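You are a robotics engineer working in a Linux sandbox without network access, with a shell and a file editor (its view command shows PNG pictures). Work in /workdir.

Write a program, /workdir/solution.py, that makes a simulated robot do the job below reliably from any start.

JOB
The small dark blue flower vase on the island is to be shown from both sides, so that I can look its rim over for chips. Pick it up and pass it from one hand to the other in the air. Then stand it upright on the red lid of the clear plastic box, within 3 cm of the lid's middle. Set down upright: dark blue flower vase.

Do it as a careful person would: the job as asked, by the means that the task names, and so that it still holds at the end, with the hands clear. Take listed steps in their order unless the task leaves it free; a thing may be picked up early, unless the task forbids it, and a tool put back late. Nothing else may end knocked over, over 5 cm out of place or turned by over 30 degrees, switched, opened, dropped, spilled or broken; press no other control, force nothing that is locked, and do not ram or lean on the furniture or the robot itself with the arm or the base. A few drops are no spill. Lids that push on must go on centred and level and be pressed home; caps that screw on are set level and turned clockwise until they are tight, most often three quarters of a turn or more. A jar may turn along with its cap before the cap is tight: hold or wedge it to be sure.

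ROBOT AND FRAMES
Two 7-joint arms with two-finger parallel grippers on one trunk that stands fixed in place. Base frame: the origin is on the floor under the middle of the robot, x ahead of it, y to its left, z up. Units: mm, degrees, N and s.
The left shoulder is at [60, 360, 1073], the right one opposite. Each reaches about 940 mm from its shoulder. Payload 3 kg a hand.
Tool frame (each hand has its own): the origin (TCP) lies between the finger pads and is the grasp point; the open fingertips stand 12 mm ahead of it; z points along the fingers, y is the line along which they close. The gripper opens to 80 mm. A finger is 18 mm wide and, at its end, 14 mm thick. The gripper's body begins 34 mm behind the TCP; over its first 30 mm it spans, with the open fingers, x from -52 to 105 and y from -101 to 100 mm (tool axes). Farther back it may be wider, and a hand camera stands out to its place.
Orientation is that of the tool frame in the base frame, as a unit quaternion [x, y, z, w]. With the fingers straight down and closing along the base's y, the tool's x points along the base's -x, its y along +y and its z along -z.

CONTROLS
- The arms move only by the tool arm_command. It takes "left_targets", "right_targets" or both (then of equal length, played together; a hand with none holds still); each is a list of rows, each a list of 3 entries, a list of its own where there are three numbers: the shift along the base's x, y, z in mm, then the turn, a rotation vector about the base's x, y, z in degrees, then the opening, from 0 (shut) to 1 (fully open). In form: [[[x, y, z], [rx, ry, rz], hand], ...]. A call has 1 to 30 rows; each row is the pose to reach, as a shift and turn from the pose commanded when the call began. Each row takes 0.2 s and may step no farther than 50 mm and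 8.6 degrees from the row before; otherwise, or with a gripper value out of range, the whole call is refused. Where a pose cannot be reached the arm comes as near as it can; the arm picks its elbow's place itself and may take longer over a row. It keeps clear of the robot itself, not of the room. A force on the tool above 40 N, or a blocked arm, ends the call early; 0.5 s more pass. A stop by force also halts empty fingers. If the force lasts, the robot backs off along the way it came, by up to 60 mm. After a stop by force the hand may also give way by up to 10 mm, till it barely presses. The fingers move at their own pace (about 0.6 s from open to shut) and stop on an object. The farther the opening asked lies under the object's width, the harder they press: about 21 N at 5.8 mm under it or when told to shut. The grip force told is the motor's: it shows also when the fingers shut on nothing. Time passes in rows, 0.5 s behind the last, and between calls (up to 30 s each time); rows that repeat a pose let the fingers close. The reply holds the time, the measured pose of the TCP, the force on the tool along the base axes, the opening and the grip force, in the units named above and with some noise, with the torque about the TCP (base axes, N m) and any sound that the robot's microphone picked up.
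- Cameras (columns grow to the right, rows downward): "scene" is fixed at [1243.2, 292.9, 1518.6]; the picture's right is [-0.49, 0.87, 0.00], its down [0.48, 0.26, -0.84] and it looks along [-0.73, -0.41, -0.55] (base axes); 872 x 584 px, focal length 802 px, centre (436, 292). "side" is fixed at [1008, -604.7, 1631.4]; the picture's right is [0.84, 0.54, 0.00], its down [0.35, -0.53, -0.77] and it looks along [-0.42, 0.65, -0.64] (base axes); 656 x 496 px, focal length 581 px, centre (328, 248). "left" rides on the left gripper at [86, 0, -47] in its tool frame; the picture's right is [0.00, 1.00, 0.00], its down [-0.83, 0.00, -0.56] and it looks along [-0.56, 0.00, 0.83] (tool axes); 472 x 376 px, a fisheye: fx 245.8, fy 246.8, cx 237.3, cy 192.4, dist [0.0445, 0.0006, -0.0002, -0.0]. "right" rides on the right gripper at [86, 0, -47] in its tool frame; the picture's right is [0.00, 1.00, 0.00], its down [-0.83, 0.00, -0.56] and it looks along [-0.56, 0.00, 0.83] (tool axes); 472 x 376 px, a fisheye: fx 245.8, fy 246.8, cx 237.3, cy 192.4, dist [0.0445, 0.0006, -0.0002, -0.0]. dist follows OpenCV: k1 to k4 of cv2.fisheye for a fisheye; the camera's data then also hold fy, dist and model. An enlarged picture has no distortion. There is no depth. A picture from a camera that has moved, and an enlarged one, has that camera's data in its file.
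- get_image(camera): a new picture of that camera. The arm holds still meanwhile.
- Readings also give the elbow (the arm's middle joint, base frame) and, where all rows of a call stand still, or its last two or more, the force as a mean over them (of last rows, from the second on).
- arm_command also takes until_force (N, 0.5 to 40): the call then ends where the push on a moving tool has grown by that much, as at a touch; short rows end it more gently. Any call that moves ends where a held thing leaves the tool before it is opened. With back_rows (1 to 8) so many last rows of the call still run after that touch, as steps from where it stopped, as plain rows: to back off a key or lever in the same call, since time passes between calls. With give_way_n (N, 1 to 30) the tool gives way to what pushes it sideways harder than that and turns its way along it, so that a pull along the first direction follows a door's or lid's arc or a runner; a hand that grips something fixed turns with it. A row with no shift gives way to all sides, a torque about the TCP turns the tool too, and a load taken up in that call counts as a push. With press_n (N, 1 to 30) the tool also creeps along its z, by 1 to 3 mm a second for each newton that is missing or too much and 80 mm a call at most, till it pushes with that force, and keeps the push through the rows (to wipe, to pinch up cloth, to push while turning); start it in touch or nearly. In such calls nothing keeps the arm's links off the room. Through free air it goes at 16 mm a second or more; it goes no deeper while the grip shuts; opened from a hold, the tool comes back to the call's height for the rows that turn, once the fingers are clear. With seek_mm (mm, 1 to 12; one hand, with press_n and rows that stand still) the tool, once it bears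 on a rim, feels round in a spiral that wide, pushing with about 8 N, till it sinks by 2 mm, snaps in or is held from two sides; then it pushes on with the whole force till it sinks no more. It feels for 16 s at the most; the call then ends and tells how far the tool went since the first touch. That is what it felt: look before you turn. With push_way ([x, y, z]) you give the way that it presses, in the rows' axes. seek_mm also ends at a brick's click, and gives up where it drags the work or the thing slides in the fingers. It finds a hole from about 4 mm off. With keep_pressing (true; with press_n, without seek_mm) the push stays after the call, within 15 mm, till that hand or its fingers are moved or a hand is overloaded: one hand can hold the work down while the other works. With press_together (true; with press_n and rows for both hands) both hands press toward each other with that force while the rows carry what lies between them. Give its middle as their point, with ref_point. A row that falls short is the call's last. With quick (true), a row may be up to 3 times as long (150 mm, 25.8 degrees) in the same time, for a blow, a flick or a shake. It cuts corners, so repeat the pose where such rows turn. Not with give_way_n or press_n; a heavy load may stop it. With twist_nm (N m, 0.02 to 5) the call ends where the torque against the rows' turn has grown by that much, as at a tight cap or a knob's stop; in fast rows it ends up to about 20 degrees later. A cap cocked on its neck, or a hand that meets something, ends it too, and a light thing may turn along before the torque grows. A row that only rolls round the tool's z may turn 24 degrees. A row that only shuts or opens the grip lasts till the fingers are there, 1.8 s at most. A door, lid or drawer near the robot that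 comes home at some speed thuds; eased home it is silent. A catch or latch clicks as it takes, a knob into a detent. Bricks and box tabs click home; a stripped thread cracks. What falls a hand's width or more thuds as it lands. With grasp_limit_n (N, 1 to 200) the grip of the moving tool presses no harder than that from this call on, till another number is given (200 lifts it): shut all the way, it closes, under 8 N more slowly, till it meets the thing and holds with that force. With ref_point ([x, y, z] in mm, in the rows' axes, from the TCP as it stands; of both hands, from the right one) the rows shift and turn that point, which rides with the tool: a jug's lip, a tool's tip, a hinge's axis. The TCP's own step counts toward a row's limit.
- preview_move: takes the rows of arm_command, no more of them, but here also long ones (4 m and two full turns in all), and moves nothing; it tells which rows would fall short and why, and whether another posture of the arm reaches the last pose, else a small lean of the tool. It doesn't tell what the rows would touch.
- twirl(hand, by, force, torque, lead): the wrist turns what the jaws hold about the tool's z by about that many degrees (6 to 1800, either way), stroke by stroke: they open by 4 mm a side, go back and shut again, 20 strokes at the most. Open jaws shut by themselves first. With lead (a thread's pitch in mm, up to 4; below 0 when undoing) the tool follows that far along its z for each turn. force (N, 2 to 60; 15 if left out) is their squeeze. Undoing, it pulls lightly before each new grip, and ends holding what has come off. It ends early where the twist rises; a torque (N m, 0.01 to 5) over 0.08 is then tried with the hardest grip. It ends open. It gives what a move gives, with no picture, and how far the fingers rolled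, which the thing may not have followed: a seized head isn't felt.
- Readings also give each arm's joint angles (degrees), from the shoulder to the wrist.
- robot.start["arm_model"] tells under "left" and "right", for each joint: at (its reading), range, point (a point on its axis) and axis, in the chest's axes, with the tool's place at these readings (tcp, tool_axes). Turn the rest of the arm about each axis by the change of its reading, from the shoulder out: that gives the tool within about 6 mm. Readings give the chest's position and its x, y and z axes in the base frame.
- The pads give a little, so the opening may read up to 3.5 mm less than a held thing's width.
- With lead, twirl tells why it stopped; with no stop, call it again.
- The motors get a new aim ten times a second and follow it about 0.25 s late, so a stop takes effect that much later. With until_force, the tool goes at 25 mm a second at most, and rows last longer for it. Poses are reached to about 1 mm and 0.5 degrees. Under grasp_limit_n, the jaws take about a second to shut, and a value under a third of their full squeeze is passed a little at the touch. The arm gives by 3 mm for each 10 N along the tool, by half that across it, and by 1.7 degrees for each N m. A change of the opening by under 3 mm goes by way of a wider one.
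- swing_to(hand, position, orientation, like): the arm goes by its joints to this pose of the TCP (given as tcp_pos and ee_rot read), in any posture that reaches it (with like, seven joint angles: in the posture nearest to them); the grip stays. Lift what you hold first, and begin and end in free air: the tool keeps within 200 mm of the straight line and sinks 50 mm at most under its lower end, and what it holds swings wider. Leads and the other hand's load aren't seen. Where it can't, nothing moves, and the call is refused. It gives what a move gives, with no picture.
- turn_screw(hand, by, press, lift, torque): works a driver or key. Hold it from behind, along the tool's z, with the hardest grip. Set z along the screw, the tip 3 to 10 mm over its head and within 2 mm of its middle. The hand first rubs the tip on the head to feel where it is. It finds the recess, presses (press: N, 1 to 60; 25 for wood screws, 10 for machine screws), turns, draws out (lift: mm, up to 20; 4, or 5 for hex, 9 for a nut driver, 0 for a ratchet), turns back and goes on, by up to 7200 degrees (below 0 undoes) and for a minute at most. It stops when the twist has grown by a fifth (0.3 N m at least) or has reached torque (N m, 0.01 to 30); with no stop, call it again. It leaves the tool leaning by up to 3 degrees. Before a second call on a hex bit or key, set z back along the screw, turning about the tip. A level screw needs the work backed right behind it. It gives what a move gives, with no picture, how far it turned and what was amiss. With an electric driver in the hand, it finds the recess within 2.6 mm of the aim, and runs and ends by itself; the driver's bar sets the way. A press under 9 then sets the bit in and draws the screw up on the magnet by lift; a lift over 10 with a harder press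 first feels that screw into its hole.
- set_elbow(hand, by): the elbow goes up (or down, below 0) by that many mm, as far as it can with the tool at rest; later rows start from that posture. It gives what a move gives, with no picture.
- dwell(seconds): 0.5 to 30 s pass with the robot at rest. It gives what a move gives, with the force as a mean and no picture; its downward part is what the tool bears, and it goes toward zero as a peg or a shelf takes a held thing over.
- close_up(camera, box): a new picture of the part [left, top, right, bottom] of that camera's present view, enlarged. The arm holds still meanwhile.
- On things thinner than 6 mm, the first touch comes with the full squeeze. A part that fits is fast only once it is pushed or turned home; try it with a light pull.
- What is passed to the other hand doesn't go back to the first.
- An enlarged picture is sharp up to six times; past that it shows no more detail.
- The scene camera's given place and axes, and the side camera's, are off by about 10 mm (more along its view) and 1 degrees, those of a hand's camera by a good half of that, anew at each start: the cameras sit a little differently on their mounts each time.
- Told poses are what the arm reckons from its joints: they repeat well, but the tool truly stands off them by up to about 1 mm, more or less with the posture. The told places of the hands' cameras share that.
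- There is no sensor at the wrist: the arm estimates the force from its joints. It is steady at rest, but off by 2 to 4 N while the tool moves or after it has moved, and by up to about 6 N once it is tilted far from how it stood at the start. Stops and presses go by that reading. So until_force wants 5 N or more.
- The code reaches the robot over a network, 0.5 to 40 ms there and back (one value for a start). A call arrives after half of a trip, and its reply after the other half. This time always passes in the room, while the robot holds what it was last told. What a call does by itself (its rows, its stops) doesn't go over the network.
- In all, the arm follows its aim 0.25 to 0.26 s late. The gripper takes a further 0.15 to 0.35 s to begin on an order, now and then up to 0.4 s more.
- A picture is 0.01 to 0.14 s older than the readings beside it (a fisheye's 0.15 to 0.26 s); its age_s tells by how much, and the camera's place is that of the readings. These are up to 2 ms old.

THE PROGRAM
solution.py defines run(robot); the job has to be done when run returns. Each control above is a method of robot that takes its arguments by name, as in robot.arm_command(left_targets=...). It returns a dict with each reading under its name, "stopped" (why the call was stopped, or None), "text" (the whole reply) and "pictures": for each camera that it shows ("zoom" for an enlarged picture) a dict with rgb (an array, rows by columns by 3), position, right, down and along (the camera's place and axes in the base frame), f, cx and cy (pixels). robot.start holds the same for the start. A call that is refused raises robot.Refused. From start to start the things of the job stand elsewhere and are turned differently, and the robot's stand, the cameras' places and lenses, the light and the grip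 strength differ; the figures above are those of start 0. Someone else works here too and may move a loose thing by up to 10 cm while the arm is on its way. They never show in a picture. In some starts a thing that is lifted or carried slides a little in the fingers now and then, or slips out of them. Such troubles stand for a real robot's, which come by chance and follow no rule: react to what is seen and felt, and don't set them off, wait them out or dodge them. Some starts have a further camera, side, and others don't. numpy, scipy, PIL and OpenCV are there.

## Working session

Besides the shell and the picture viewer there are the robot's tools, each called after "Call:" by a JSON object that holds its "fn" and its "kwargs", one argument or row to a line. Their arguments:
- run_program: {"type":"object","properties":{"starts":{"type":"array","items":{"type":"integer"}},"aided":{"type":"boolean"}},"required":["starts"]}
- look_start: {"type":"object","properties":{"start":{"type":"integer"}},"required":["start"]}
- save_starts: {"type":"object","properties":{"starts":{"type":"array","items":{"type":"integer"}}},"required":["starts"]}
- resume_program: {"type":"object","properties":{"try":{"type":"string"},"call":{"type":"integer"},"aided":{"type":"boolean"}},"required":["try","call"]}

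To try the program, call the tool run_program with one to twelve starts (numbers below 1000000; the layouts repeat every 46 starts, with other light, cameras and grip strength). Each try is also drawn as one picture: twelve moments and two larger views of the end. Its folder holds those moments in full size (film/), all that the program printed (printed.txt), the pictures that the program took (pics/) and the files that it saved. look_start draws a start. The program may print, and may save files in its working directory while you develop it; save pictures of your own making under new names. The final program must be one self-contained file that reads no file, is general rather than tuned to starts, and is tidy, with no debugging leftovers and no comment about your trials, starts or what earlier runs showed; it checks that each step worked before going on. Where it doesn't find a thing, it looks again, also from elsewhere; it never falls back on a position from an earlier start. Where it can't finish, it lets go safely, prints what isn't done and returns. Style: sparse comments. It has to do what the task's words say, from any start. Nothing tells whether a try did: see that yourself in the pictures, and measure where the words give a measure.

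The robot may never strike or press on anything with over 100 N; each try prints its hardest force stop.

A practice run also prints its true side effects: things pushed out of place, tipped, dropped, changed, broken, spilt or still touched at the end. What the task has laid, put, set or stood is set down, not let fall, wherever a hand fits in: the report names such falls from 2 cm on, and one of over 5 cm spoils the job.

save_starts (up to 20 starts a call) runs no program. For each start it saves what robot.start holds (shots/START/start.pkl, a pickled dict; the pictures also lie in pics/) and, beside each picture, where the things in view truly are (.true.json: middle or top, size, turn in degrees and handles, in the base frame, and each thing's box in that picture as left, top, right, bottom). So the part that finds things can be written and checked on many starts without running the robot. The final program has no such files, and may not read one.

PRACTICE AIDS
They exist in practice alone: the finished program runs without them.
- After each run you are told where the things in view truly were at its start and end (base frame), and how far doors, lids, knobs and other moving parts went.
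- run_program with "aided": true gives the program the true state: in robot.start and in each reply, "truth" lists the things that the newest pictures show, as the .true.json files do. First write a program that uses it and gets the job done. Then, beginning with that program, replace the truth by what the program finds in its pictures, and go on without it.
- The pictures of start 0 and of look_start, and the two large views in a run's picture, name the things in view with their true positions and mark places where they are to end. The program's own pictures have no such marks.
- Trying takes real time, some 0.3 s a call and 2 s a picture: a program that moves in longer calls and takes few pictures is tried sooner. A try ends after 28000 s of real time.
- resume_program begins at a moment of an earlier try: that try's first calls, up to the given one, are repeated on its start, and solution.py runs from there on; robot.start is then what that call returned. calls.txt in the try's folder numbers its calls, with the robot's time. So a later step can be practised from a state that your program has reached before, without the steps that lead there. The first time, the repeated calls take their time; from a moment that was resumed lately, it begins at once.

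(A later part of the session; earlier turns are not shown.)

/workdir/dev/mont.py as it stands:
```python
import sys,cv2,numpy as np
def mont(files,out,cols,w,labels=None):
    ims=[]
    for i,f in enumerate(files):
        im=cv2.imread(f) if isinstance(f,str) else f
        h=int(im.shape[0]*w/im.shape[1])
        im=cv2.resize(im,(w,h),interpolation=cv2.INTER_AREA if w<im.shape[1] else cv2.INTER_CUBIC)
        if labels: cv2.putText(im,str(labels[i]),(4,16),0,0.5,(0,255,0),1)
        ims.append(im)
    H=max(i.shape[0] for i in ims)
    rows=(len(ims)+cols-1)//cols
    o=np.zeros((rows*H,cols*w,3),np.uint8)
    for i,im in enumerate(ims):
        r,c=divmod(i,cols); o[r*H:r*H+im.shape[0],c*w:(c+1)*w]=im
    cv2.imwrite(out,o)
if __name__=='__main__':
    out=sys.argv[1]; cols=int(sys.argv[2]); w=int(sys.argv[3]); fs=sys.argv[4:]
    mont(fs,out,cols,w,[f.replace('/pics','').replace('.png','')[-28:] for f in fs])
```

```bash
cd /workdir; cat > solution.py <<'E'
import numpy as np, pickle
from scipy.spatial.transform import Rotation as Rot
def tool(az,t):
    a,t=np.radians([az,t])
    z=np.array([np.cos(a)*np.cos(t),np.sin(a)*np.cos(t),-np.sin(t)])
    y=np.array([np.sin(a),-np.cos(a),0])
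    return np.stack([np.cross(y,z),y,z],1)
UP=np.array([0,0,1.])
class B:
    def __init__(s,robot):
        s.r=robot; s.st=dict(robot.start); s.g={'left':1,'right':1}; s.log=[]
    def note(s,r): s.st.update(r); return r
    def pose(s,h): return np.array(s.st[h+'_tcp_pos']),Rot.from_quat(s.st[h+'_ee_rot']).as_matrix()
    def thing(s,n): return [t for t in s.st['truth'] if n in t['name']][0]
    def rep(s,tag,r=None):
        try: v=s.thing('vase'); v=(v['centre'],v['tilt'])
        except IndexError: v=None
        print(tag,'t',s.st['t'],'vase',v,'stopped',r and r['stopped'])
        for h in ['left','right']: print('    ',h,s.st[h+'_tcp_pos'],'w',s.st[h+'_grip_width'],s.st[h+'_grasp_force'],'F',s.st[h+'_contact_force'],'q',np.round(s.st[h+'_joint angles']),s.st[h+'_elbow'])
        if r and r['stopped']: print(r['text'])
    def move(s,h,p,R=None,step=35,tag='',**kw):
        p0,R0=s.pose(h); R=R0 if R is None else R
        rv=Rot.from_matrix(R@R0.T).as_rotvec(degrees=True); d=p-p0
        n=int(np.clip(np.ceil(max(np.linalg.norm(d)/step,np.linalg.norm(rv)/8)),1,30))
        rows=[[list(d*k/n),list(rv*k/n),s.g[h]] for k in range(1,n+1)]
        r=s.note(s.r.arm_command(**{h+'_targets':rows},**kw))
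        p1,R1=s.pose(h)
        s.rep(f'{tag} {h} err {np.linalg.norm(p1-p):.1f} {np.degrees(Rot.from_matrix(R@R1.T).magnitude()):.1f}',r)
        return r
    def grip(s,h,g,**kw):
        s.g[h]=g
        r=s.note(s.r.arm_command(**{h+'_targets':[[[0,0,0],[0,0,0],g]]*3},**kw)); s.rep('grip',r)
    def pic(s,c,tag):
        r=s.note(s.r.get_image(camera=c))
        s.log.append((tag,c,r['pictures'][c],{k:v for k,v in s.st.items() if k not in('pictures','text')}))
def run(robot):
    b=B(robot)
    v=np.array(b.thing('vase')['centre']); v[2]=914
    RL=tool(-55,8)
    g=v+100*UP
    b.move('left',g-RL[:,2]*130+130*UP,RL,tag='look'); b.pic('left','look')
    b.move('left',g-RL[:,2]*80+10*UP,RL,tag='pre'); b.pic('left','pre')
    v=np.array(b.thing('vase')['centre']); v[2]=914; g=v+100*UP
    b.move('left',g-RL[:,2]*50,RL,tag='pre2')
    b.move('left',g,RL,step=12,tag='in',until_force=10); b.pic('left','in')
    b.grip('left',0); b.pic('left','shut')
    b.move('left',g+30*UP,step=10,tag='lift'); b.pic('left','lift')
    h=np.array([min(v[0],800),v[1],914+80])
    RL=tool(-85,8); RR=tool(85,5)
    b.move('left',h+100*UP,RL,step=15,tag='ho'); b.pic('left','ho')
    gr=h+66*UP
    b.move('right',gr-RR[:,2]*150+130*UP,RR,tag='rlook'); b.pic('right','rlook')
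    b.move('right',gr-RR[:,2]*80+10*UP,RR,tag='rpre'); b.pic('right','rpre')
    b.move('right',gr,RR,step=12,tag='rin',until_force=10); b.pic('right','rin'); b.pic('left','rin'); b.pic('scene','rin');b.pic('side','rin')
    b.grip('right',0); b.pic('right','rshut')
    b.grip('left',1)
    b.move('left',h+100*UP-RL[:,2]*100,RL,step=20,tag='lout'); b.pic('left','lout'); b.pic('right','lout')
    b.note(robot.dwell(seconds=5)); b.rep('dwell')
    l=np.array(b.thing('lid')['centre']); l[2]=981
    RR=tool(70,5)
    b.move('right',l+(66+20)*UP,RR,step=20,tag='over'); b.pic('right','over'); b.pic('left','over')
    b.move('right',l+(66-8)*UP,RR,step=3,tag='down',until_force=5)
    b.grip('right',1)
    b.move('right',b.pose('right')[0]-RR[:,2]*90,RR,step=15,tag='out'); b.pic('right','out')
    b.move('right',b.pose('right')[0]-RR[:,2]*40+100*UP,RR,tag='up'); b.pic('right','up')
    pickle.dump(b.log,open('log.pkl','wb'))
E
```

```text
(no output)
```

Call:
{"fn": "run_program", "kwargs": {
  "starts": [0],
  "aided": true
}}

```text
start 0: the program ran to its end; ended at 47 s after 38 calls; force stops 0; side effects: bud vase tipped; bud vase was dropped, not set down; picture: runs/004_start0/film.png
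truly, at the start (base frame, mm): dark blue bud vase middle [846.0, 100.0, 972.0], turned -90.0 degrees; lid middle [806.0, -150.0, 973.0], turned -90.0 degrees; vent key middle [731.0, -552.0, 920.0], slid to -0.0 (shut 0.0, open 2.0); food box middle [806.0, -150.0, 944.0], turned -90.0 degrees
truly, at the end (base frame, mm): dark blue bud vase middle [160.0, -205.0, 25.0], turned 164.0 degrees; lid middle [806.0, -150.0, 973.0], turned -90.0 degrees; food box middle [806.0, -150.0, 944.0], turned -90.0 degrees; vent key middle [731.0, -552.0, 920.0], slid to -0.0 (shut 0.0, open 2.0); glass paperweight middle [1036.0, -30.0, 954.0], turned -90.0 degrees
truly, parts that move: vent key slides from 0 (shut) to 2 (open) mm: -0 at the start, -0 to -0 on the way, -0 at the end; island utensil drawer slides from 0 (shut) to 360 (open) mm: 0 at the start, 0 to 0 on the way, 0 at the end; island spoon drawer slides from 0 (shut) to 360 (open) mm: 0 at the start, 0 to 0 on the way, 0 at the end
.0, -271.9, 1206.9]
grip t 29.1 vase ([658.0, 186.0, 934.0], 108) stopped None
     left [785.4, 92.6, 1093.6] w 79.9 0.1 F [4.4, 0.2, 0.3] q [ 7. 37.  0. 81. 88. 75. 62.] [314.9, 329.0, 1274.9]
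     right [784.2, 89.3, 1058.9] w 0.0 16.7 F [-4.0, 4.5, -0.2] q [13. 52. 15. 65. 88. 58. 64.] [345.0, -271.0, 1206.1]
lout left err 3.8 0.5 t 30.6 vase ([209.0, -212.0, 27.0], 98) stopped None
     left [774.4, 184.1, 1108.9] w 79.9 0.1 F [4.2, -1.5, 0.0] q [-0. 34. -1. 85. 86. 84. 62.] [304.9, 364.0, 1289.0]
     right [784.3, 89.3, 1059.0] w 0.0 16.6 F [-1.2, 3.7, -0.2] q [13. 52. 15. 65. 88. 58. 64.] [345.0, -271.0, 1206.1]
dwell t 36.2 vase ([160.0, -205.0, 25.0], 100) stopped None
     left [773.7, 184.0, 1108.3] w 79.9 0.1 F [2.9, 1.0, -0.1] q [-0. 34. -1. 85. 85. 84. 62.] [304.2, 364.0, 1290.1]
     right [784.3, 89.2, 1058.9] w 0.0 16.6 F [-1.9, 3.2, -1.2] q [13. 52. 15. 65. 88. 58. 64.] [345.0, -271.0, 1206.1]
over right err 0.5 0.3 t 39.3 vase ([160.0, -205.0, 25.0], 100) stopped None
     left [773.7, 184.2, 1108.2] w 79.9 0.1 F [4.5, 0.8, -0.7] q [-0. 34. -1. 85. 85. 84. 62.] [304.2, 364.0, 1290.1]
     right [805.5, -150.0, 1067.0] w 0.0 16.3 F [-1.1, 4.1, 0.2] q [-5. 35. 13. 90. 95. 63. 54.] [309.2, -365.9, 1284.1]
down right err 0.7 0.3 t 41.9 vase ([160.0, -205.0, 25.0], 100) stopped None
     left [773.6, 184.2, 1108.3] w 79.9 0.1 F [2.5, 0.8, -0.6] q [-1. 34. -1. 85. 85. 84. 62.] [304.2, 364.0, 1290.1]
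     right [806.5, -150.5, 1038.8] w 0.0 16.3 F [-1.8, 4.6, 0.8] q [-5. 38. 13. 89. 95. 63. 52.] [317.7, -365.9, 1272.8]
grip t 43.6 vase ([160.0, -205.0, 25.0], 100) stopped None
     left [773.7, 184.1, 1108.2] w 79.9 0.0 F [2.2, 1.0, 0.2] q [-0. 34. -1. 85. 85. 84. 62.] [304.2, 364.0, 1290.1]
     right [806.2, -150.0, 1038.8] w 79.9 0.1 F [-2.1, 3.9, -0.3] q [-5. 38. 13. 90. 95. 62. 52.] [317.7, -365.9, 1272.8]
out right err 0.5 0.3 t 45.3 vase ([160.0, -205.0, 25.0], 100) stopped None
     left [773.8, 184.2, 1108.1] w 79.9 0.0 F [2.4, 0.6, 1.4] q [-1. 34. -1. 85. 85. 84. 62.] [304.2, 364.0, 1290.1]
     right [775.3, -234.4, 1047.0] w 79.9 0.0 F [-1.4, 4.1, -2.6] q [-11.  32.   9.  98.  93.  71.  50.] [292.9, -392.2, 1299.9]
up right err 0.3 0.3 t 46.6 vase ([160.0, -205.0, 25.0], 100) stopped None
     left [773.9, 184.0, 1108.1] w 79.9 0.0 F [3.1, 0.8, -1.1] q [-1. 34. -1. 85. 85. 84. 62.] [304.2, 364.0, 1290.1]
     right [761.8, -271.7, 1150.2] w 79.9 0.1 F [-1.1, 5.0, -1.2] q [-14.  22.   8.  99.  90.  75.  60.] [251.1, -397.0, 1334.9]
```

```bash
cd /workdir; head -60 runs/004_start0/printed.txt | cut -c1-200; cat runs/004_start0/calls.txt | tr '\n' ';'; ls runs/004_start0/pics | grep png | tr '\n' ' '; python3 dev/mont.py dev/m1.png 4 472 $(ls runs/004_start0/pics/*.png | tail -n +5 | head -16)
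```

```text
look left err 1.2 0.5 t 4.2 vase ([846.0, 100.0, 972.0], 0) stopped None
     left [772.1, 206.4, 1162.8] w 79.9 0.0 F [3.2, 1.3, -0.3] q [  5.  15.  -2. 104. 104.  53.  59.] [223.1, 348.0, 1356.1]
     right [595.3, -336.8, 1212.0] w 79.9 0.1 F [1.0, 1.1, -0.3] q [  3.  -5.  -1. 103.  -0.  81.   2.] [115.9, -358.1, 1395.0]
pre left err 1.3 0.4 t 5.5 vase ([784.0, 89.0, 972.0], 0) stopped None
     left [800.2, 163.9, 1034.3] w 79.9 0.0 F [4.6, 1.1, 1.0] q [  6.  30.   1.  99. 112.  53.  46.] [290.1, 333.8, 1303.1]
     right [595.4, -336.9, 1212.0] w 79.9 0.1 F [1.1, 0.4, 0.9] q [  3.  -5.  -1. 103.  -0.  81.   2.] [115.9, -358.1, 1395.0]
pre2 left err 0.4 0.5 t 6.5 vase ([758.0, 85.0, 972.0], 0) stopped None
     left [755.7, 129.9, 1020.7] w 79.9 0.1 F [4.1, 1.9, -0.3] q [  8.  26.   3. 108. 119.  51.  38.] [269.0, 326.0, 1321.2]
     right [595.6, -336.7, 1211.8] w 79.9 0.0 F [1.8, 0.3, 1.5] q [  3.  -5.  -1. 103.   0.  81.   2.] [115.9, -358.1, 1395.0]
in left err 0.4 0.2 t 9.0 vase ([758.0, 85.0, 972.0], 0) stopped None
     left [784.0, 88.7, 1014.3] w 79.9 0.0 F [3.8, 3.3, 2.0] q [ 10.  32.   5.  98. 119.  47.  40.] [293.0, 310.0, 1296.0]
     right [595.6, -336.8, 1211.9] w 79.9 0.1 F [1.0, 0.2, 0.5] q [  3.  -5.  -1. 103.   0.  81.   2.] [115.9, -358.1, 1395.0]
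grip t 13.3 vase ([768.0, 104.0, 974.0], 6) stopped None
     left [783.9, 88.6, 1014.2] w 4.1 21.2 F [4.5, 2.8, 1.4] q [ 10.  32.   5.  98. 120.  47.  40.] [293.0, 310.0, 1296.0]
     right [595.6, -336.8, 1211.9] w 79.9 0.0 F [2.3, -0.1, 0.9] q [  3.  -5.  -1. 103.   0.  81.   2.] [115.9, -358.1, 1395.0]
lift left err 0.3 0.1 t 14.5 vase ([768.0, 105.0, 1004.0], 6) stopped None
     left [784.3, 89.0, 1044.0] w 4.1 21.1 F [4.6, 3.8, -1.4] q [ 10.  30.   5.  98. 118.  46.  43.] [281.8, 312.0, 1306.8]
     right [595.6, -336.8, 1211.9] w 79.9 0.1 F [1.8, 0.2, -0.6] q [  3.  -5.  -1. 103.   0.  81.   2.] [115.9, -358.1, 1395.0]
ho left err 0.5 0.2 t 15.8 vase ([778.0, 111.0, 1053.0], 6) stopped None
     left [784.3, 89.0, 1093.6] w 4.1 21.3 F [2.8, 0.8, -2.1] q [ 7. 37.  0. 81. 88. 75. 63.] [315.0, 329.0, 1273.8]
     right [595.5, -336.8, 1212.0] w 79.9 0.1 F [2.2, 0.6, 0.0] q [  3.  -5.  -1. 103.  -0.  81.   2.] [115.9, -358.1, 1395.0]
rlook right err 0.4 0.1 t 19.6 vase ([778.0, 111.0, 1054.0], 6) stopped None
     left [784.4, 89.3, 1093.9] w 4.1 21.2 F [3.7, 1.4, -0.7] q [ 7. 37.  0. 81. 88. 75. 63.] [314.9, 329.0, 1274.9]
     right [771.3, -59.9, 1202.8] w 79.9 0.0 F [-2.7, 4.3, -0.9] q [ 2. 31. 11. 80. 86. 71. 71.] [290.1, -336.0, 1304.1]
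rpre right err 1.6 0.4 t 21.1 vase ([778.0, 111.0, 1054.0], 6) stopped None
     left [784.3, 89.3, 1094.1] w 4.1 20.5 F [4.1, 2.3, -1.7] q [ 7. 37.  0. 81. 88. 75. 63.] [314.9, 329.0, 1274.9]
     right [776.9, 9.6, 1078.6] w 79.9 0.0 F [-1.8, 2.9, 0.9] q [ 7. 42. 13. 78. 89. 64. 60.] [327.9, -310.1, 1253.0]
rin right err 0.8 0.2 t 24.9 vase ([778.0, 111.0, 1054.0], 6) stopped None
     left [784.4, 89.4, 1093.9] w 4.1 20.7 F [3.5, -0.4, -2.0] q [ 7. 37.  0. 81. 88. 75. 63.] [314.9, 329.0, 1274.9]
     right [784.0, 89.5, 1059.4] w 79.9 0.1 F [-3.1, 3.3, -2.6] q [13. 52. 15. 65. 88. 58. 63.] [344.1, -271.0, 1207.0]
grip t 26.9 vase ([787.0, 120.0, 1054.0], 11) stopped None
     left [785.8, 92.3, 1093.6] w 3.8 21.0 F [6.4, 4.3, -1.2] q [ 7. 37.  0. 81. 88. 75. 62.] [314.9, 329.0, 1274.9]
     right [784.3, 87.6, 1059.3] w 0.0 16.3 F [-4.6, 0.7, -0.2] q [13. 52. 15. 65. 88. 59. 64.] [344.0, -271.9, 1206.9]
grip t 29.1 vase ([658.0, 186.0, 934.0], 108) stopped None
     left [785.4, 92.6, 1093.6] w 79.9 0.1 F [4.4, 0.2, 0.3] q [ 7. 37.  0. 81. 88. 75. 62.] [314.9, 329.0, 1274.9]
     right [784.2, 89.3, 1058.9] w 0.0 16.7 F [-4.0, 4.5, -0.2] q [13. 52. 15. 65. 88. 58. 64.] [345.0, -271.0, 1206.1]
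lout left err 3.8 0.5 t 30.6 vase ([209.0, -212.0, 27.0], 98) stopped None
     left [774.4, 184.1, 1108.9] w 79.9 0.1 F [4.2, -1.5, 0.0] q [-0. 34. -1. 85. 86. 84. 62.] [304.9, 364.0, 1289.0]
     right [784.3, 89.3, 1059.0] w 0.0 16.6 F [-1.2, 3.7, -0.2] q [13. 52. 15. 65. 88. 58. 64.] [345.0, -271.0, 1206.1]
dwell t 36.2 vase ([160.0, -205.0, 25.0], 100) stopped None
     left [773.7, 184.0, 1108.3] w 79.9 0.1 F [2.9, 1.0, -0.1] q [-0. 34. -1. 85. 85. 84. 62.] [304.2, 364.0, 1290.1]
     right [784.3, 89.2, 1058.9] w 0.0 16.6 F [-1.9, 3.2, -1.2] q [13. 52. 15. 65. 88. 58. 64.] [345.0, -271.0, 1206.1]
over right err 0.5 0.3 t 39.3 vase ([160.0, -205.0, 25.0], 100) stopped None
     left [773.7, 184.2, 1108.2] w 79.9 0.1 F [4.5, 0.8, -0.7] q [-0. 34. -1. 85. 85. 84. 62.] [304.2, 364.0, 1290.1]
     right [805.5, -150.0, 1067.0] w 0.0 16.3 F [-1.1, 4.1, 0.2] q [-5. 35. 13. 90. 95. 63. 54.] [309.2, -365.9, 1284.1]
down right err 0.7 0.3 t 41.9 vase ([160.0, -205.0, 25.0], 100) stopped None
     left [773.6, 184.2, 1108.3] w 79.9 0.1 F [2.5, 0.8, -0.6] q [-1. 34. -1. 85. 85. 84. 62.] [304.2, 364.0, 1290.1]
     right [806.5, -150.5, 1038.8] w 0.0 16.3 F [-1.8, 4.6, 0.8] q [-5. 38. 13. 89. 95. 63. 52.] [317.7, -365.9, 1272.8]
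grip t 43.6 vase ([160.0, -205.0, 25.0], 100) stopped None
     left [773.7, 184.1, 1108.2] w 79.9 0.0 F [2.2, 1.0, 0.2] q [-0. 34. -1. 85. 85. 84. 62.] [304.2, 364.0, 1290.1]
     right [806.2, -150.0, 1038.8] w 79.9 0.1 F [-2.1, 3.9, -0.3] q [-5. 38. 13. 90. 95. 62. 52.] [317.7, -365.9, 1272.8]
out right err 0.5 0.3 t 45.3 vase ([160.0, -205.0, 25.0], 100) stopped None
     left [773.8, 184.2, 1108.1] w 79.9 0.0 F [2.4, 0.6, 1.4] q [-1. 34. -1. 85. 85. 84. 62.] [304.2, 364.0, 1290.1]
     right [775.3, -234.4, 1047.0] w 79.9 0.0 F [-1.4, 4.1, -2.6] q [-11.  32.   9.  98.  93.  71.  50.] [292.9, -392.2, 1299.9]
up right err 0.3 0.3 t 46.6 vase ([160.0, -205.0, 25.0], 100) stopped None
     left [773.9, 184.0, 1108.1] w 79.9 0.0 F [3.1, 0.8, -1.1] q [-1. 34. -1. 85. 85. 84. 62.] [304.2, 364.0, 1290.1]
     right [761.8, -271.7, 1150.2] w 79.9 0.1 F [-1.1, 5.0, -1.2] q [-14.  22.   8.  99.  90.  75.  60.] [251.1, -397.0, 1334.9]
1 4.2 s arm_command;2 4.2 s get_image;3 5.5 s arm_command;4 5.5 s get_image;5 6.5 s arm_command;6 9.0 s arm_command;7 9.0 s get_image;8 13.3 s arm_command;9 13.3 s get_image;10 14.5 s arm_command;11 14.5 s get_image;12 15.8 s arm_command;13 15.8 s get_image;14 19.6 s arm_command;15 19.6 s get_image;16 21.1 s arm_command;17 21.1 s get_image;18 24.9 s arm_command;19 24.9 s get_image;20 25.0 s get_image;21 25.0 s get_image;22 25.0 s get_image;23 26.9 s arm_command;24 27.0 s get_image;25 29.1 s arm_command;26 30.6 s arm_command;27 30.6 s get_image;28 30.7 s get_image;29 36.2 s dwell;30 39.3 s arm_command;31 39.3 s get_image;32 39.3 s get_image;33 41.9 s arm_command;34 43.6 s arm_command;35 45.3 s arm_command;36 45.3 s get_image;37 46.6 s arm_command;38 46.7 s get_image;000_left.png 000_right.png 000_scene.png 000_side.png 002_left.png 005_left.png 008_left.png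 011_left.png 013_left.png 015_left.png 018_right.png 020_right.png 023_right.png 024_left.png 025_scene.png 026_side.png 028_right.png 032_left.png 033_right.png 037_right.png 038_left.png 043_right.png 045_right.png 
```

View /workdir/dev/m1.png

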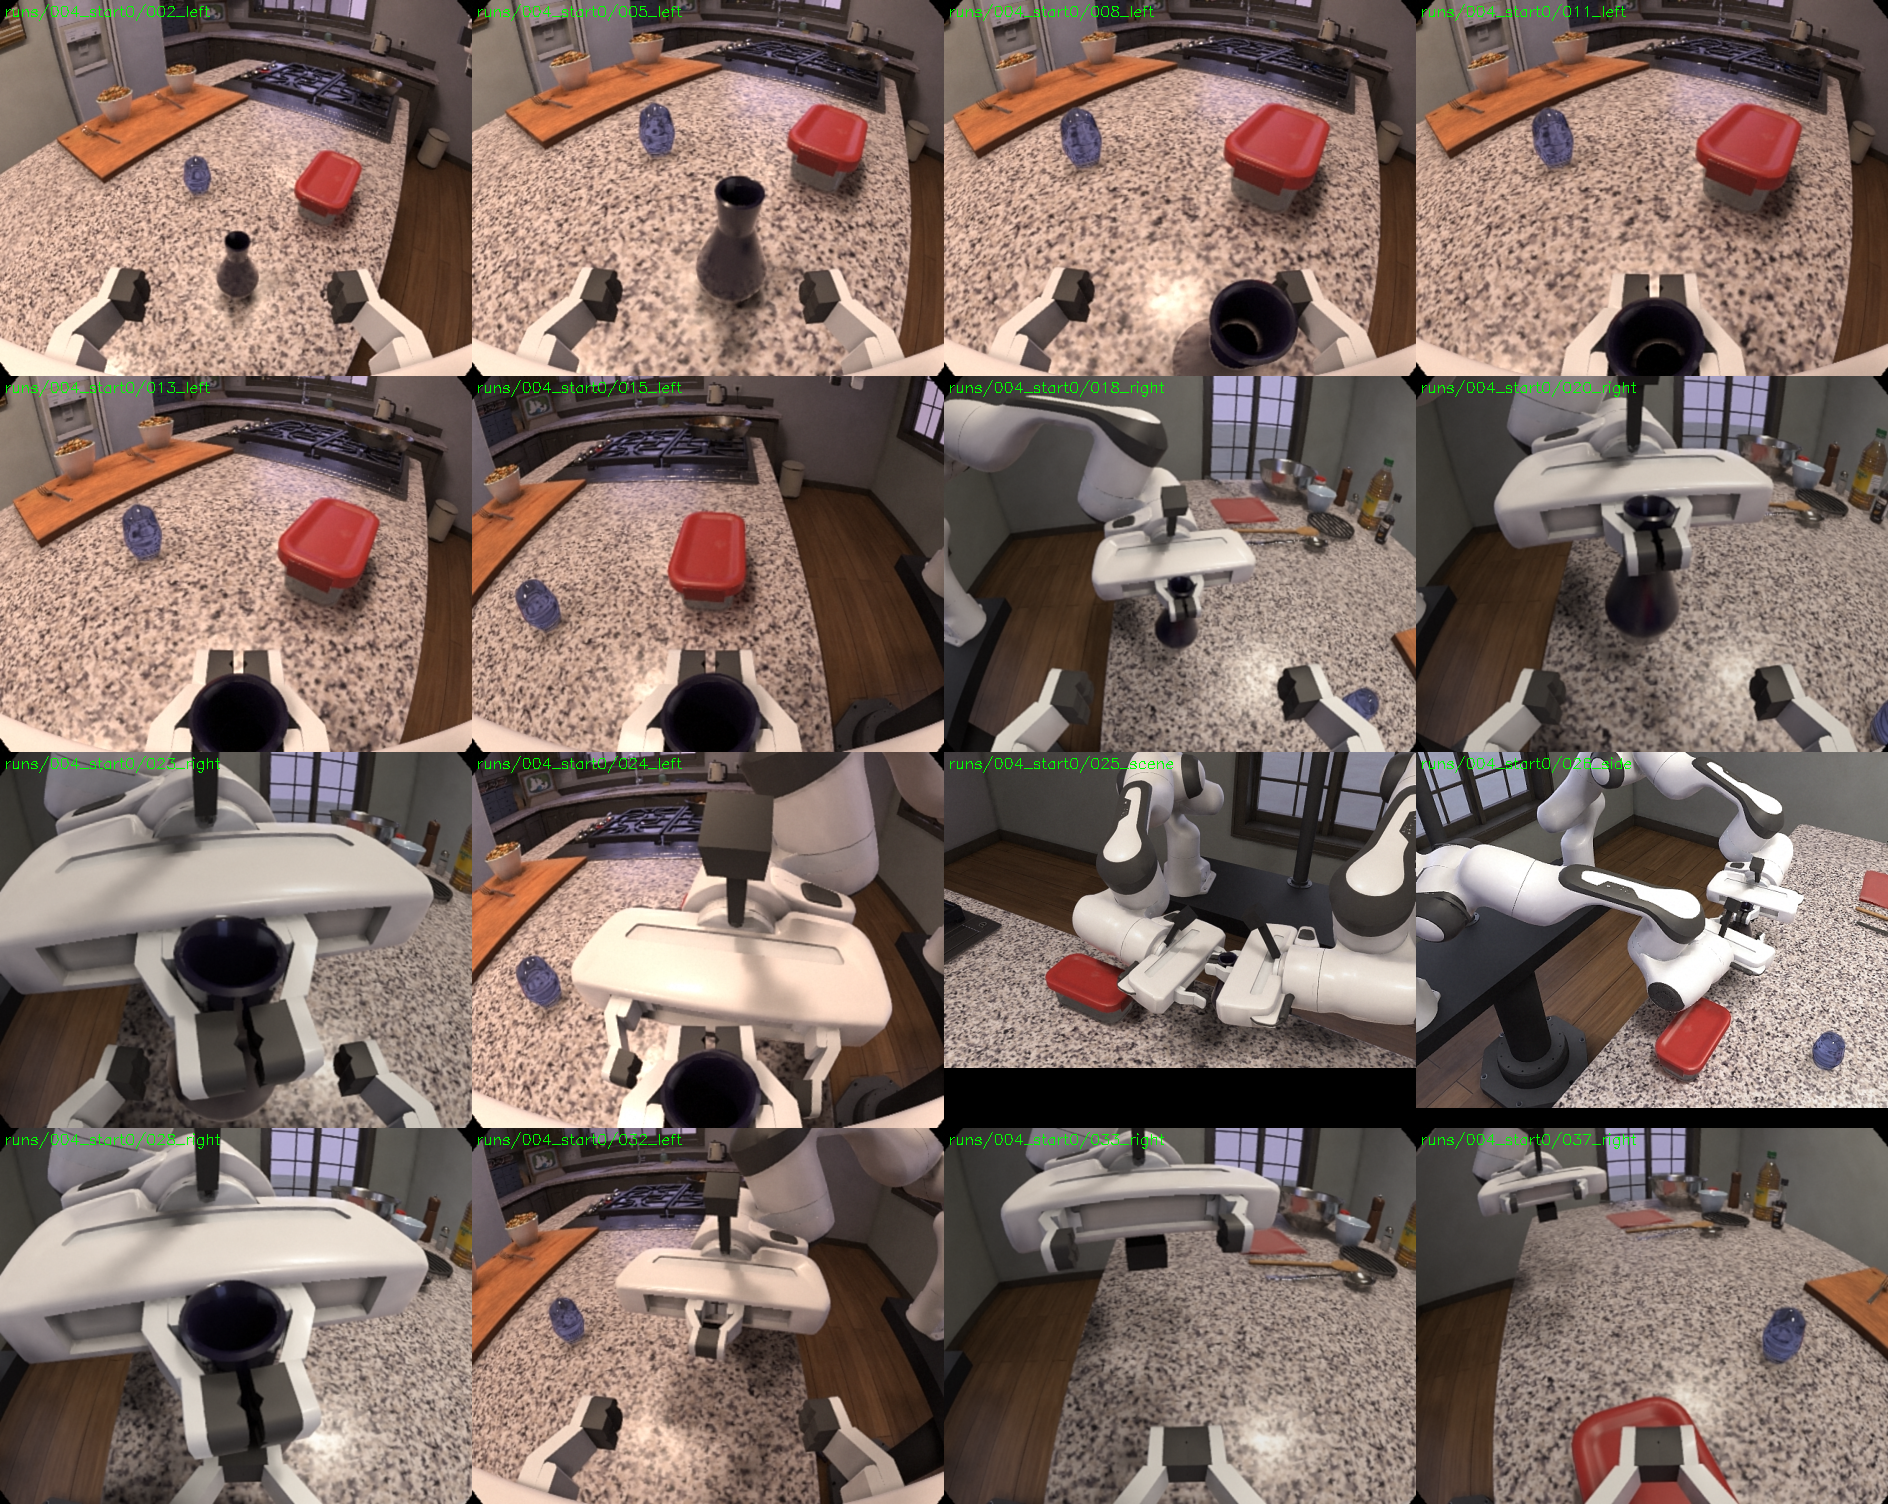

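```bash
cd /workdir; python3 - <<'E'
s=open('solution.py').read()
old=s[s.index("    b.move('left',g-RL[:,2]*80+10*UP,RL,tag='pre')"):s.index("    b.grip('left',0)")]
new='''    for i in range(5):
        b.move('left',g-RL[:,2]*80+10*UP,RL,tag='pre'); b.note(robot.dwell(seconds=1)); b.pic('left','pre')
        v=np.array(b.thing('vase')['centre']); v[2]=914; g2=v+100*UP
        if np.linalg.norm(g2-g)<2: break
        g=g2
    b.move('left',g-RL[:,2]*45,RL,tag='pre2'); b.pic('left','pre2')
    b.move('left',g,RL,step=12,tag='in',until_force=10); b.pic('left','in')
'''
s=s.replace(old,new)
s=s.replace("b.grip('right',0); b.pic('right','rshut')","b.grip('right',0); b.pic('right','rshut')\n    if b.st['right_grip_width']<20: return")
s=s.replace("    pickle.dump(b.log,open('log.pkl','wb'))\n","")
s=s.replace("def run(robot):\n    b=B(robot)\n","def run(robot):\n    b=B(robot)\n    try: go(b,robot)\n    finally: pickle.dump(b.log,open('log.pkl','wb'))\ndef go(b,robot):\n")
s=s.replace("""        for h in ['left','right']: print('    ',h,s.st[h+'_tcp_pos'],'w',s.st[h+'_grip_width'],s.st[h+'_grasp_force'],'F',s.st[h+'_contact_force'],'q',np.round(s.st[h+'_joint angles']),s.st[h+'_elbow'])
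""","").replace("'stopped',r and r['stopped'])","'stop',r and r['stopped'],*[(s.st[h+'_tcp_pos'],s.st[h+'_grip_width'],s.st[h+'_contact_force'][2]) for h in ['left','right']])")
open('solution.py','w').write(s)
E
```

```text
(no output)
```

Call:
{"fn": "run_program", "kwargs": {
  "starts": [0],
  "aided": true
}}

```text
start 0: the program ran to its end; ended at 46 s after 40 calls; force stops 0; side effects: none; picture: runs/005_start0/film.png
truly, at the start (base frame, mm): dark blue bud vase middle [846.0, 100.0, 972.0], turned -90.0 degrees; lid middle [806.0, -150.0, 973.0], turned -90.0 degrees; vent key middle [731.0, -552.0, 920.0], slid to -0.0 (shut 0.0, open 2.0); food box middle [806.0, -150.0, 944.0], turned -90.0 degrees
truly, at the end (base frame, mm): dark blue bud vase middle [806.0, -151.0, 1036.0], turned -134.0 degrees; lid middle [806.0, -150.0, 973.0], turned -90.0 degrees; food box middle [806.0, -150.0, 944.0], turned -90.0 degrees; vent key middle [731.0, -552.0, 920.0], slid to -0.0 (shut 0.0, open 2.0); glass paperweight middle [1036.0, -30.0, 954.0], turned -90.0 degrees
truly, parts that move: vent key slides from 0 (shut) to 2 (open) mm: -0 at the start, -0 to -0 on the way, -0 at the end; island utensil drawer slides from 0 (shut) to 360 (open) mm: 0 at the start, 0 to 0 on the way, 0 at the end; island spoon drawer slides from 0 (shut) to 360 (open) mm: 0 at the start, 0 to 0 on the way, 0 at the end
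 0.8)
rin right err 0.7 0.3 t 24.5 vase ([800.0, 99.0, 1052.0], 1) stop None ([800.0, 100.5, 1094.0], 28.1, -1.9) ([799.8, 99.6, 1060.5], 79.9, -0.8)
grip t 26.3 vase ([800.0, 99.0, 1052.0], 1) stop None ([800.0, 100.5, 1093.9], 28.1, -1.3) ([799.7, 100.0, 1060.1], 41.9, 0.2)
grip t 28.0 vase ([800.0, 99.0, 1052.0], 1) stop None ([800.1, 100.4, 1094.1], 79.9, -0.2) ([799.7, 99.9, 1060.0], 41.9, -0.8)
lout left err 1.1 0.3 t 29.6 vase ([800.0, 99.0, 1052.0], 1) stop None ([791.7, 197.7, 1107.6], 79.9, -0.9) ([799.4, 100.0, 1059.4], 41.9, -0.3)
dwell t 35.1 vase ([800.0, 99.0, 1052.0], 1) stop None ([791.1, 198.5, 1107.8], 79.9, -1.3) ([799.3, 100.0, 1059.5], 41.9, -0.7)
over right err 0.4 0.2 t 38.4 vase ([806.0, -151.0, 1059.0], 1) stop None ([791.2, 198.3, 1107.9], 79.9, -1.1) ([806.2, -150.3, 1066.8], 41.9, -1.7)
down right err 4.6 0.2 t 41.1 vase ([806.0, -151.0, 1036.0], 1) stop stopped in row 10 (right hand): the force on the tool changed by as much as was asked; the commanded pose now lies on the row's line, as far along as the tool got ([791.2, 198.3, 1107.9], 79.9, -0.7) ([806.5, -150.0, 1043.6], 41.6, -0.2)
t: 41.1
left_tcp_pos: [791.2, 198.3, 1107.9]
left_ee_rot: [0.558, -0.509, 0.482, 0.443]
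left_contact_force: [2.7, 0.9, -0.7]
left_wrist_torque: [0.23, -0.18, -0.22]
left_grip_width: 79.9
left_grasp_force: 0.1
left_joint angles: [-1.1, 37.0, -2.4, 79.8, 84.9, 85.1, 63.8]
left_elbow: [315.9, 368.0, 1276.2]
right_tcp_pos: [806.5, -150.0, 1043.6]
right_ee_rot: [0.604, 0.424, 0.552, -0.388]
right_contact_force: [-1.9, 2.7, -0.2]
right_wrist_torque: [0.09, -0.05, -0.06]
right_grip_width: 41.6
right_grasp_force: 21.1
right_joint angles: [-4.9, 37.5, 11.9, 89.3, 95.2, 63.1, 52.1]
right_elbow: [317.0, -364.9, 1274.9]
right joints allow a turn about the tool's z of: [60.0, -260.0]
chest position: [0.3, -0.1, 1073.1]
chest axes: [[1.0, 0.0, 0.0], [0.0, 1.0, 0.0], [0.0, 0.0, 1.0]]
stopped in row 10 (right hand): the force on the tool changed by as much as was asked; the commanded pose now lies on the row's line, as far along as the tool got
grip t 42.6 vase ([806.0, -151.0, 1036.0], 0) stop None ([791.2, 198.4, 1107.9], 79.9, -0.6) ([806.5, -149.9, 1043.6], 79.7, -0.5)
out right err 1.0 0.1 t 44.3 vase ([806.0, -151.0, 1036.0], 0) stop None ([791.2, 198.5, 1107.8], 79.9, 0.7) ([774.9, -234.2, 1051.2], 79.7, 0.3)
up right err 0.5 0.2 t 45.6 vase ([806.0, -151.0, 1036.0], 0) stop None ([791.4, 198.2, 1107.7], 79.9, 0.8) ([761.7, -271.8, 1154.8], 79.7, -1.6)
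```

```bash
cd /workdir; head -12 runs/005_start0/printed.txt | cut -c1-200; python3 dev/mont.py dev/m1.png 4 472 $(ls runs/005_start0/pics/*.png | tail -n +5 | head -20)
```

```text
look left err 0.5 0.2 t 4.2 vase ([846.0, 100.0, 972.0], 0) stop None ([772.0, 205.7, 1162.5], 79.9, -0.7) ([595.4, -336.8, 1212.0], 79.9, -0.2)
pre left err 0.9 0.3 t 5.5 vase ([846.0, 100.0, 972.0], 0) stop None ([801.0, 164.5, 1034.4], 79.9, 0.8) ([595.4, -336.7, 1212.0], 79.9, 1.1)
pre2 left err 0.4 0.3 t 8.1 vase ([846.0, 100.0, 972.0], 0) stop None ([820.3, 136.6, 1020.6], 79.9, 0.5) ([595.6, -337.2, 1211.9], 79.9, -0.1)
in left err 0.5 0.3 t 10.4 vase ([846.0, 100.0, 972.0], 0) stop None ([845.7, 100.3, 1013.7], 79.9, -0.4) ([595.5, -336.6, 1211.8], 79.9, 1.7)
grip t 12.6 vase ([846.0, 100.0, 972.0], 0) stop None ([845.6, 100.4, 1013.5], 28.1, 0.2) ([595.5, -336.6, 1211.8], 79.9, 0.2)
lift left err 0.9 0.2 t 13.9 vase ([847.0, 99.0, 1003.0], 0) stop None ([846.2, 99.3, 1044.5], 28.1, -1.4) ([595.6, -336.6, 1211.7], 79.9, -0.3)
ho left err 0.4 0.3 t 15.4 vase ([800.0, 99.0, 1052.0], 0) stop None ([799.7, 99.8, 1093.8], 28.1, -1.6) ([595.6, -336.6, 1211.7], 79.9, -2.2)
rlook right err 1.2 0.3 t 19.2 vase ([800.0, 99.0, 1052.0], 1) stop None ([799.9, 100.4, 1094.0], 28.1, -1.2) ([787.7, -49.4, 1203.9], 79.9, -0.7)
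rpre right err 0.5 0.3 t 20.7 vase ([800.0, 99.0, 1052.0], 1) stop None ([800.0, 100.4, 1094.1], 28.1, -1.6) ([792.8, 21.0, 1076.7], 79.9, 0.8)
rin right err 0.7 0.3 t 24.5 vase ([800.0, 99.0, 1052.0], 1) stop None ([800.0, 100.5, 1094.0], 28.1, -1.9) ([799.8, 99.6, 1060.5], 79.9, -0.8)
grip t 26.3 vase ([800.0, 99.0, 1052.0], 1) stop None ([800.0, 100.5, 1093.9], 28.1, -1.3) ([799.7, 100.0, 1060.1], 41.9, 0.2)
grip t 28.0 vase ([800.0, 99.0, 1052.0], 1) stop None ([800.1, 100.4, 1094.1], 79.9, -0.2) ([799.7, 99.9, 1060.0], 41.9, -0.8)
```

View /workdir/dev/m1.png

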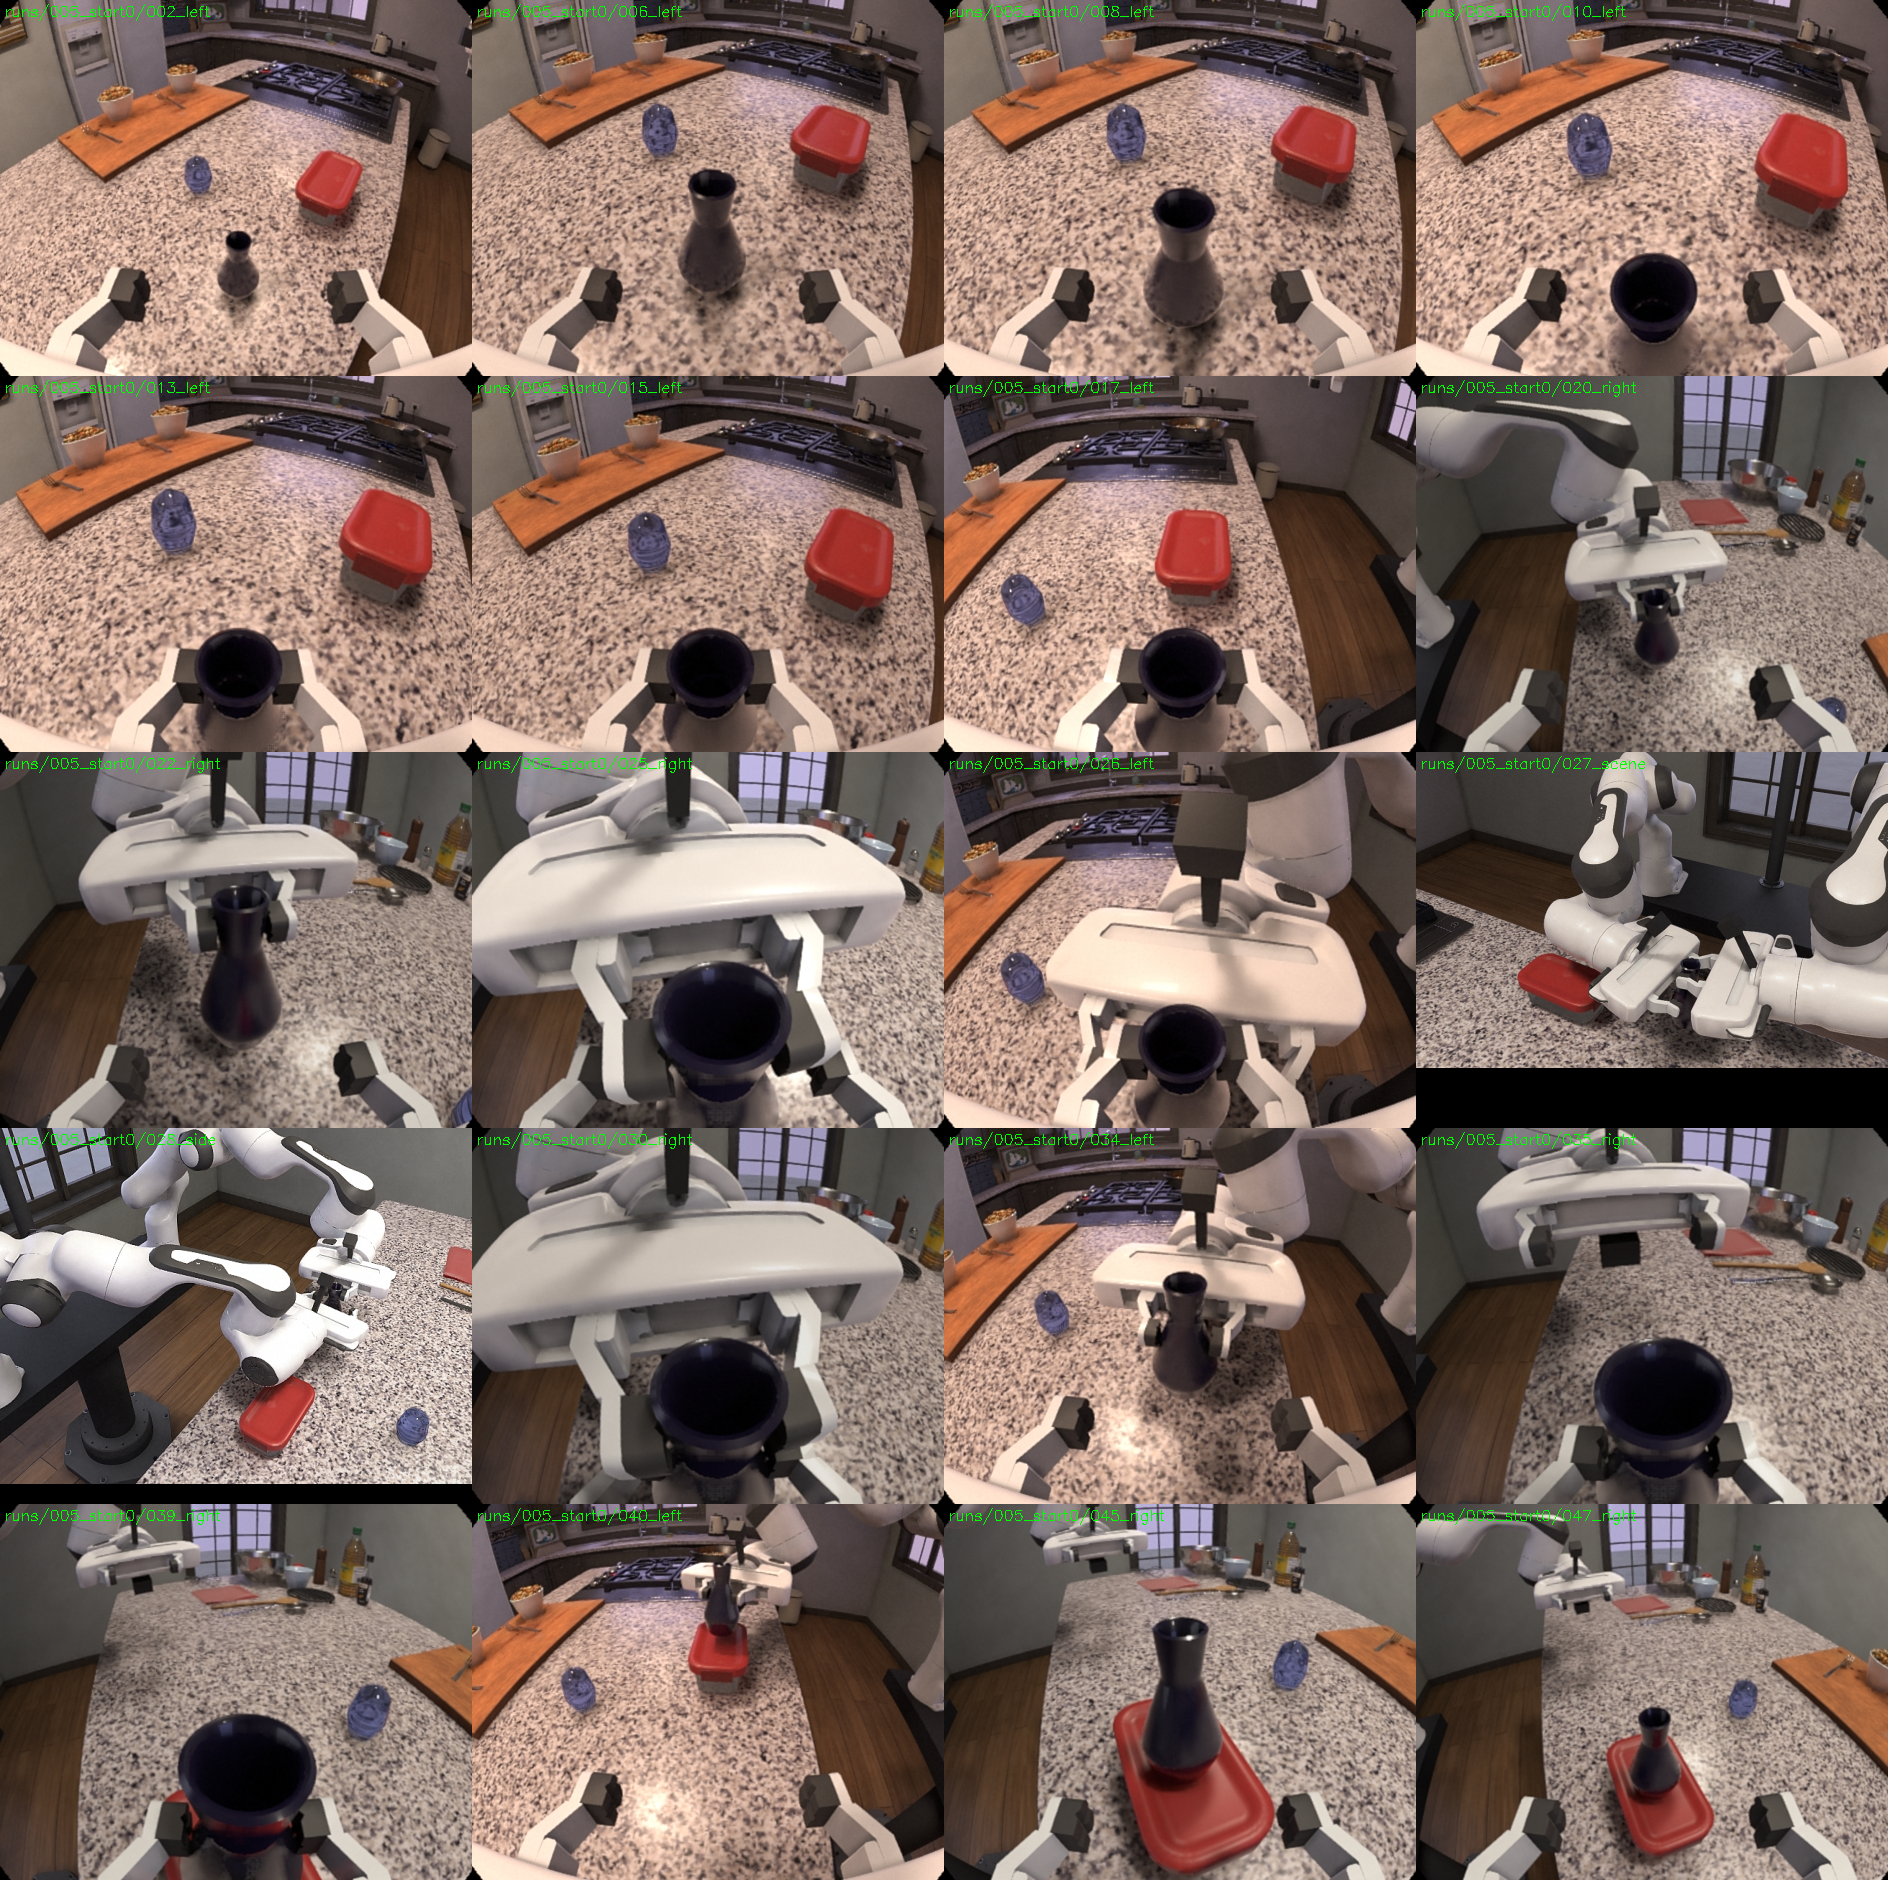

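```bash
cd /workdir; sed -i "s/        if r and r\['stopped'\]: print(r\['text'\])/        if r and 'sound' in r['text']: print([l for l in r['text'].split('\\\\n') if 'sound' in l])/; s/r and r\['stopped'\],\*/r and r['stopped'] and r['stopped'][:70],*/" solution.py; python3 - <<'E'
s=open('/workdir/solution.py').read()
s=s.replace("    finally: pickle.dump(b.log,open('log.pkl','wb'))","    finally: pickle.dump(b.log,open('log.pkl','wb')); open('out.txt','w').write('\\n'.join(OUT))")
s=s.replace("UP=np.array([0,0,1.])","UP=np.array([0,0,1.])\nOUT=[]\ndef print(*a): OUT.append(' '.join(map(str,a)))")
open('/workdir/solution.py','w').write(s)
E
grep -n sound solution.py
```

```text
21:        if r and 'sound' in r['text']: print([l for l in r['text'].split('\n') if 'sound' in l])
```

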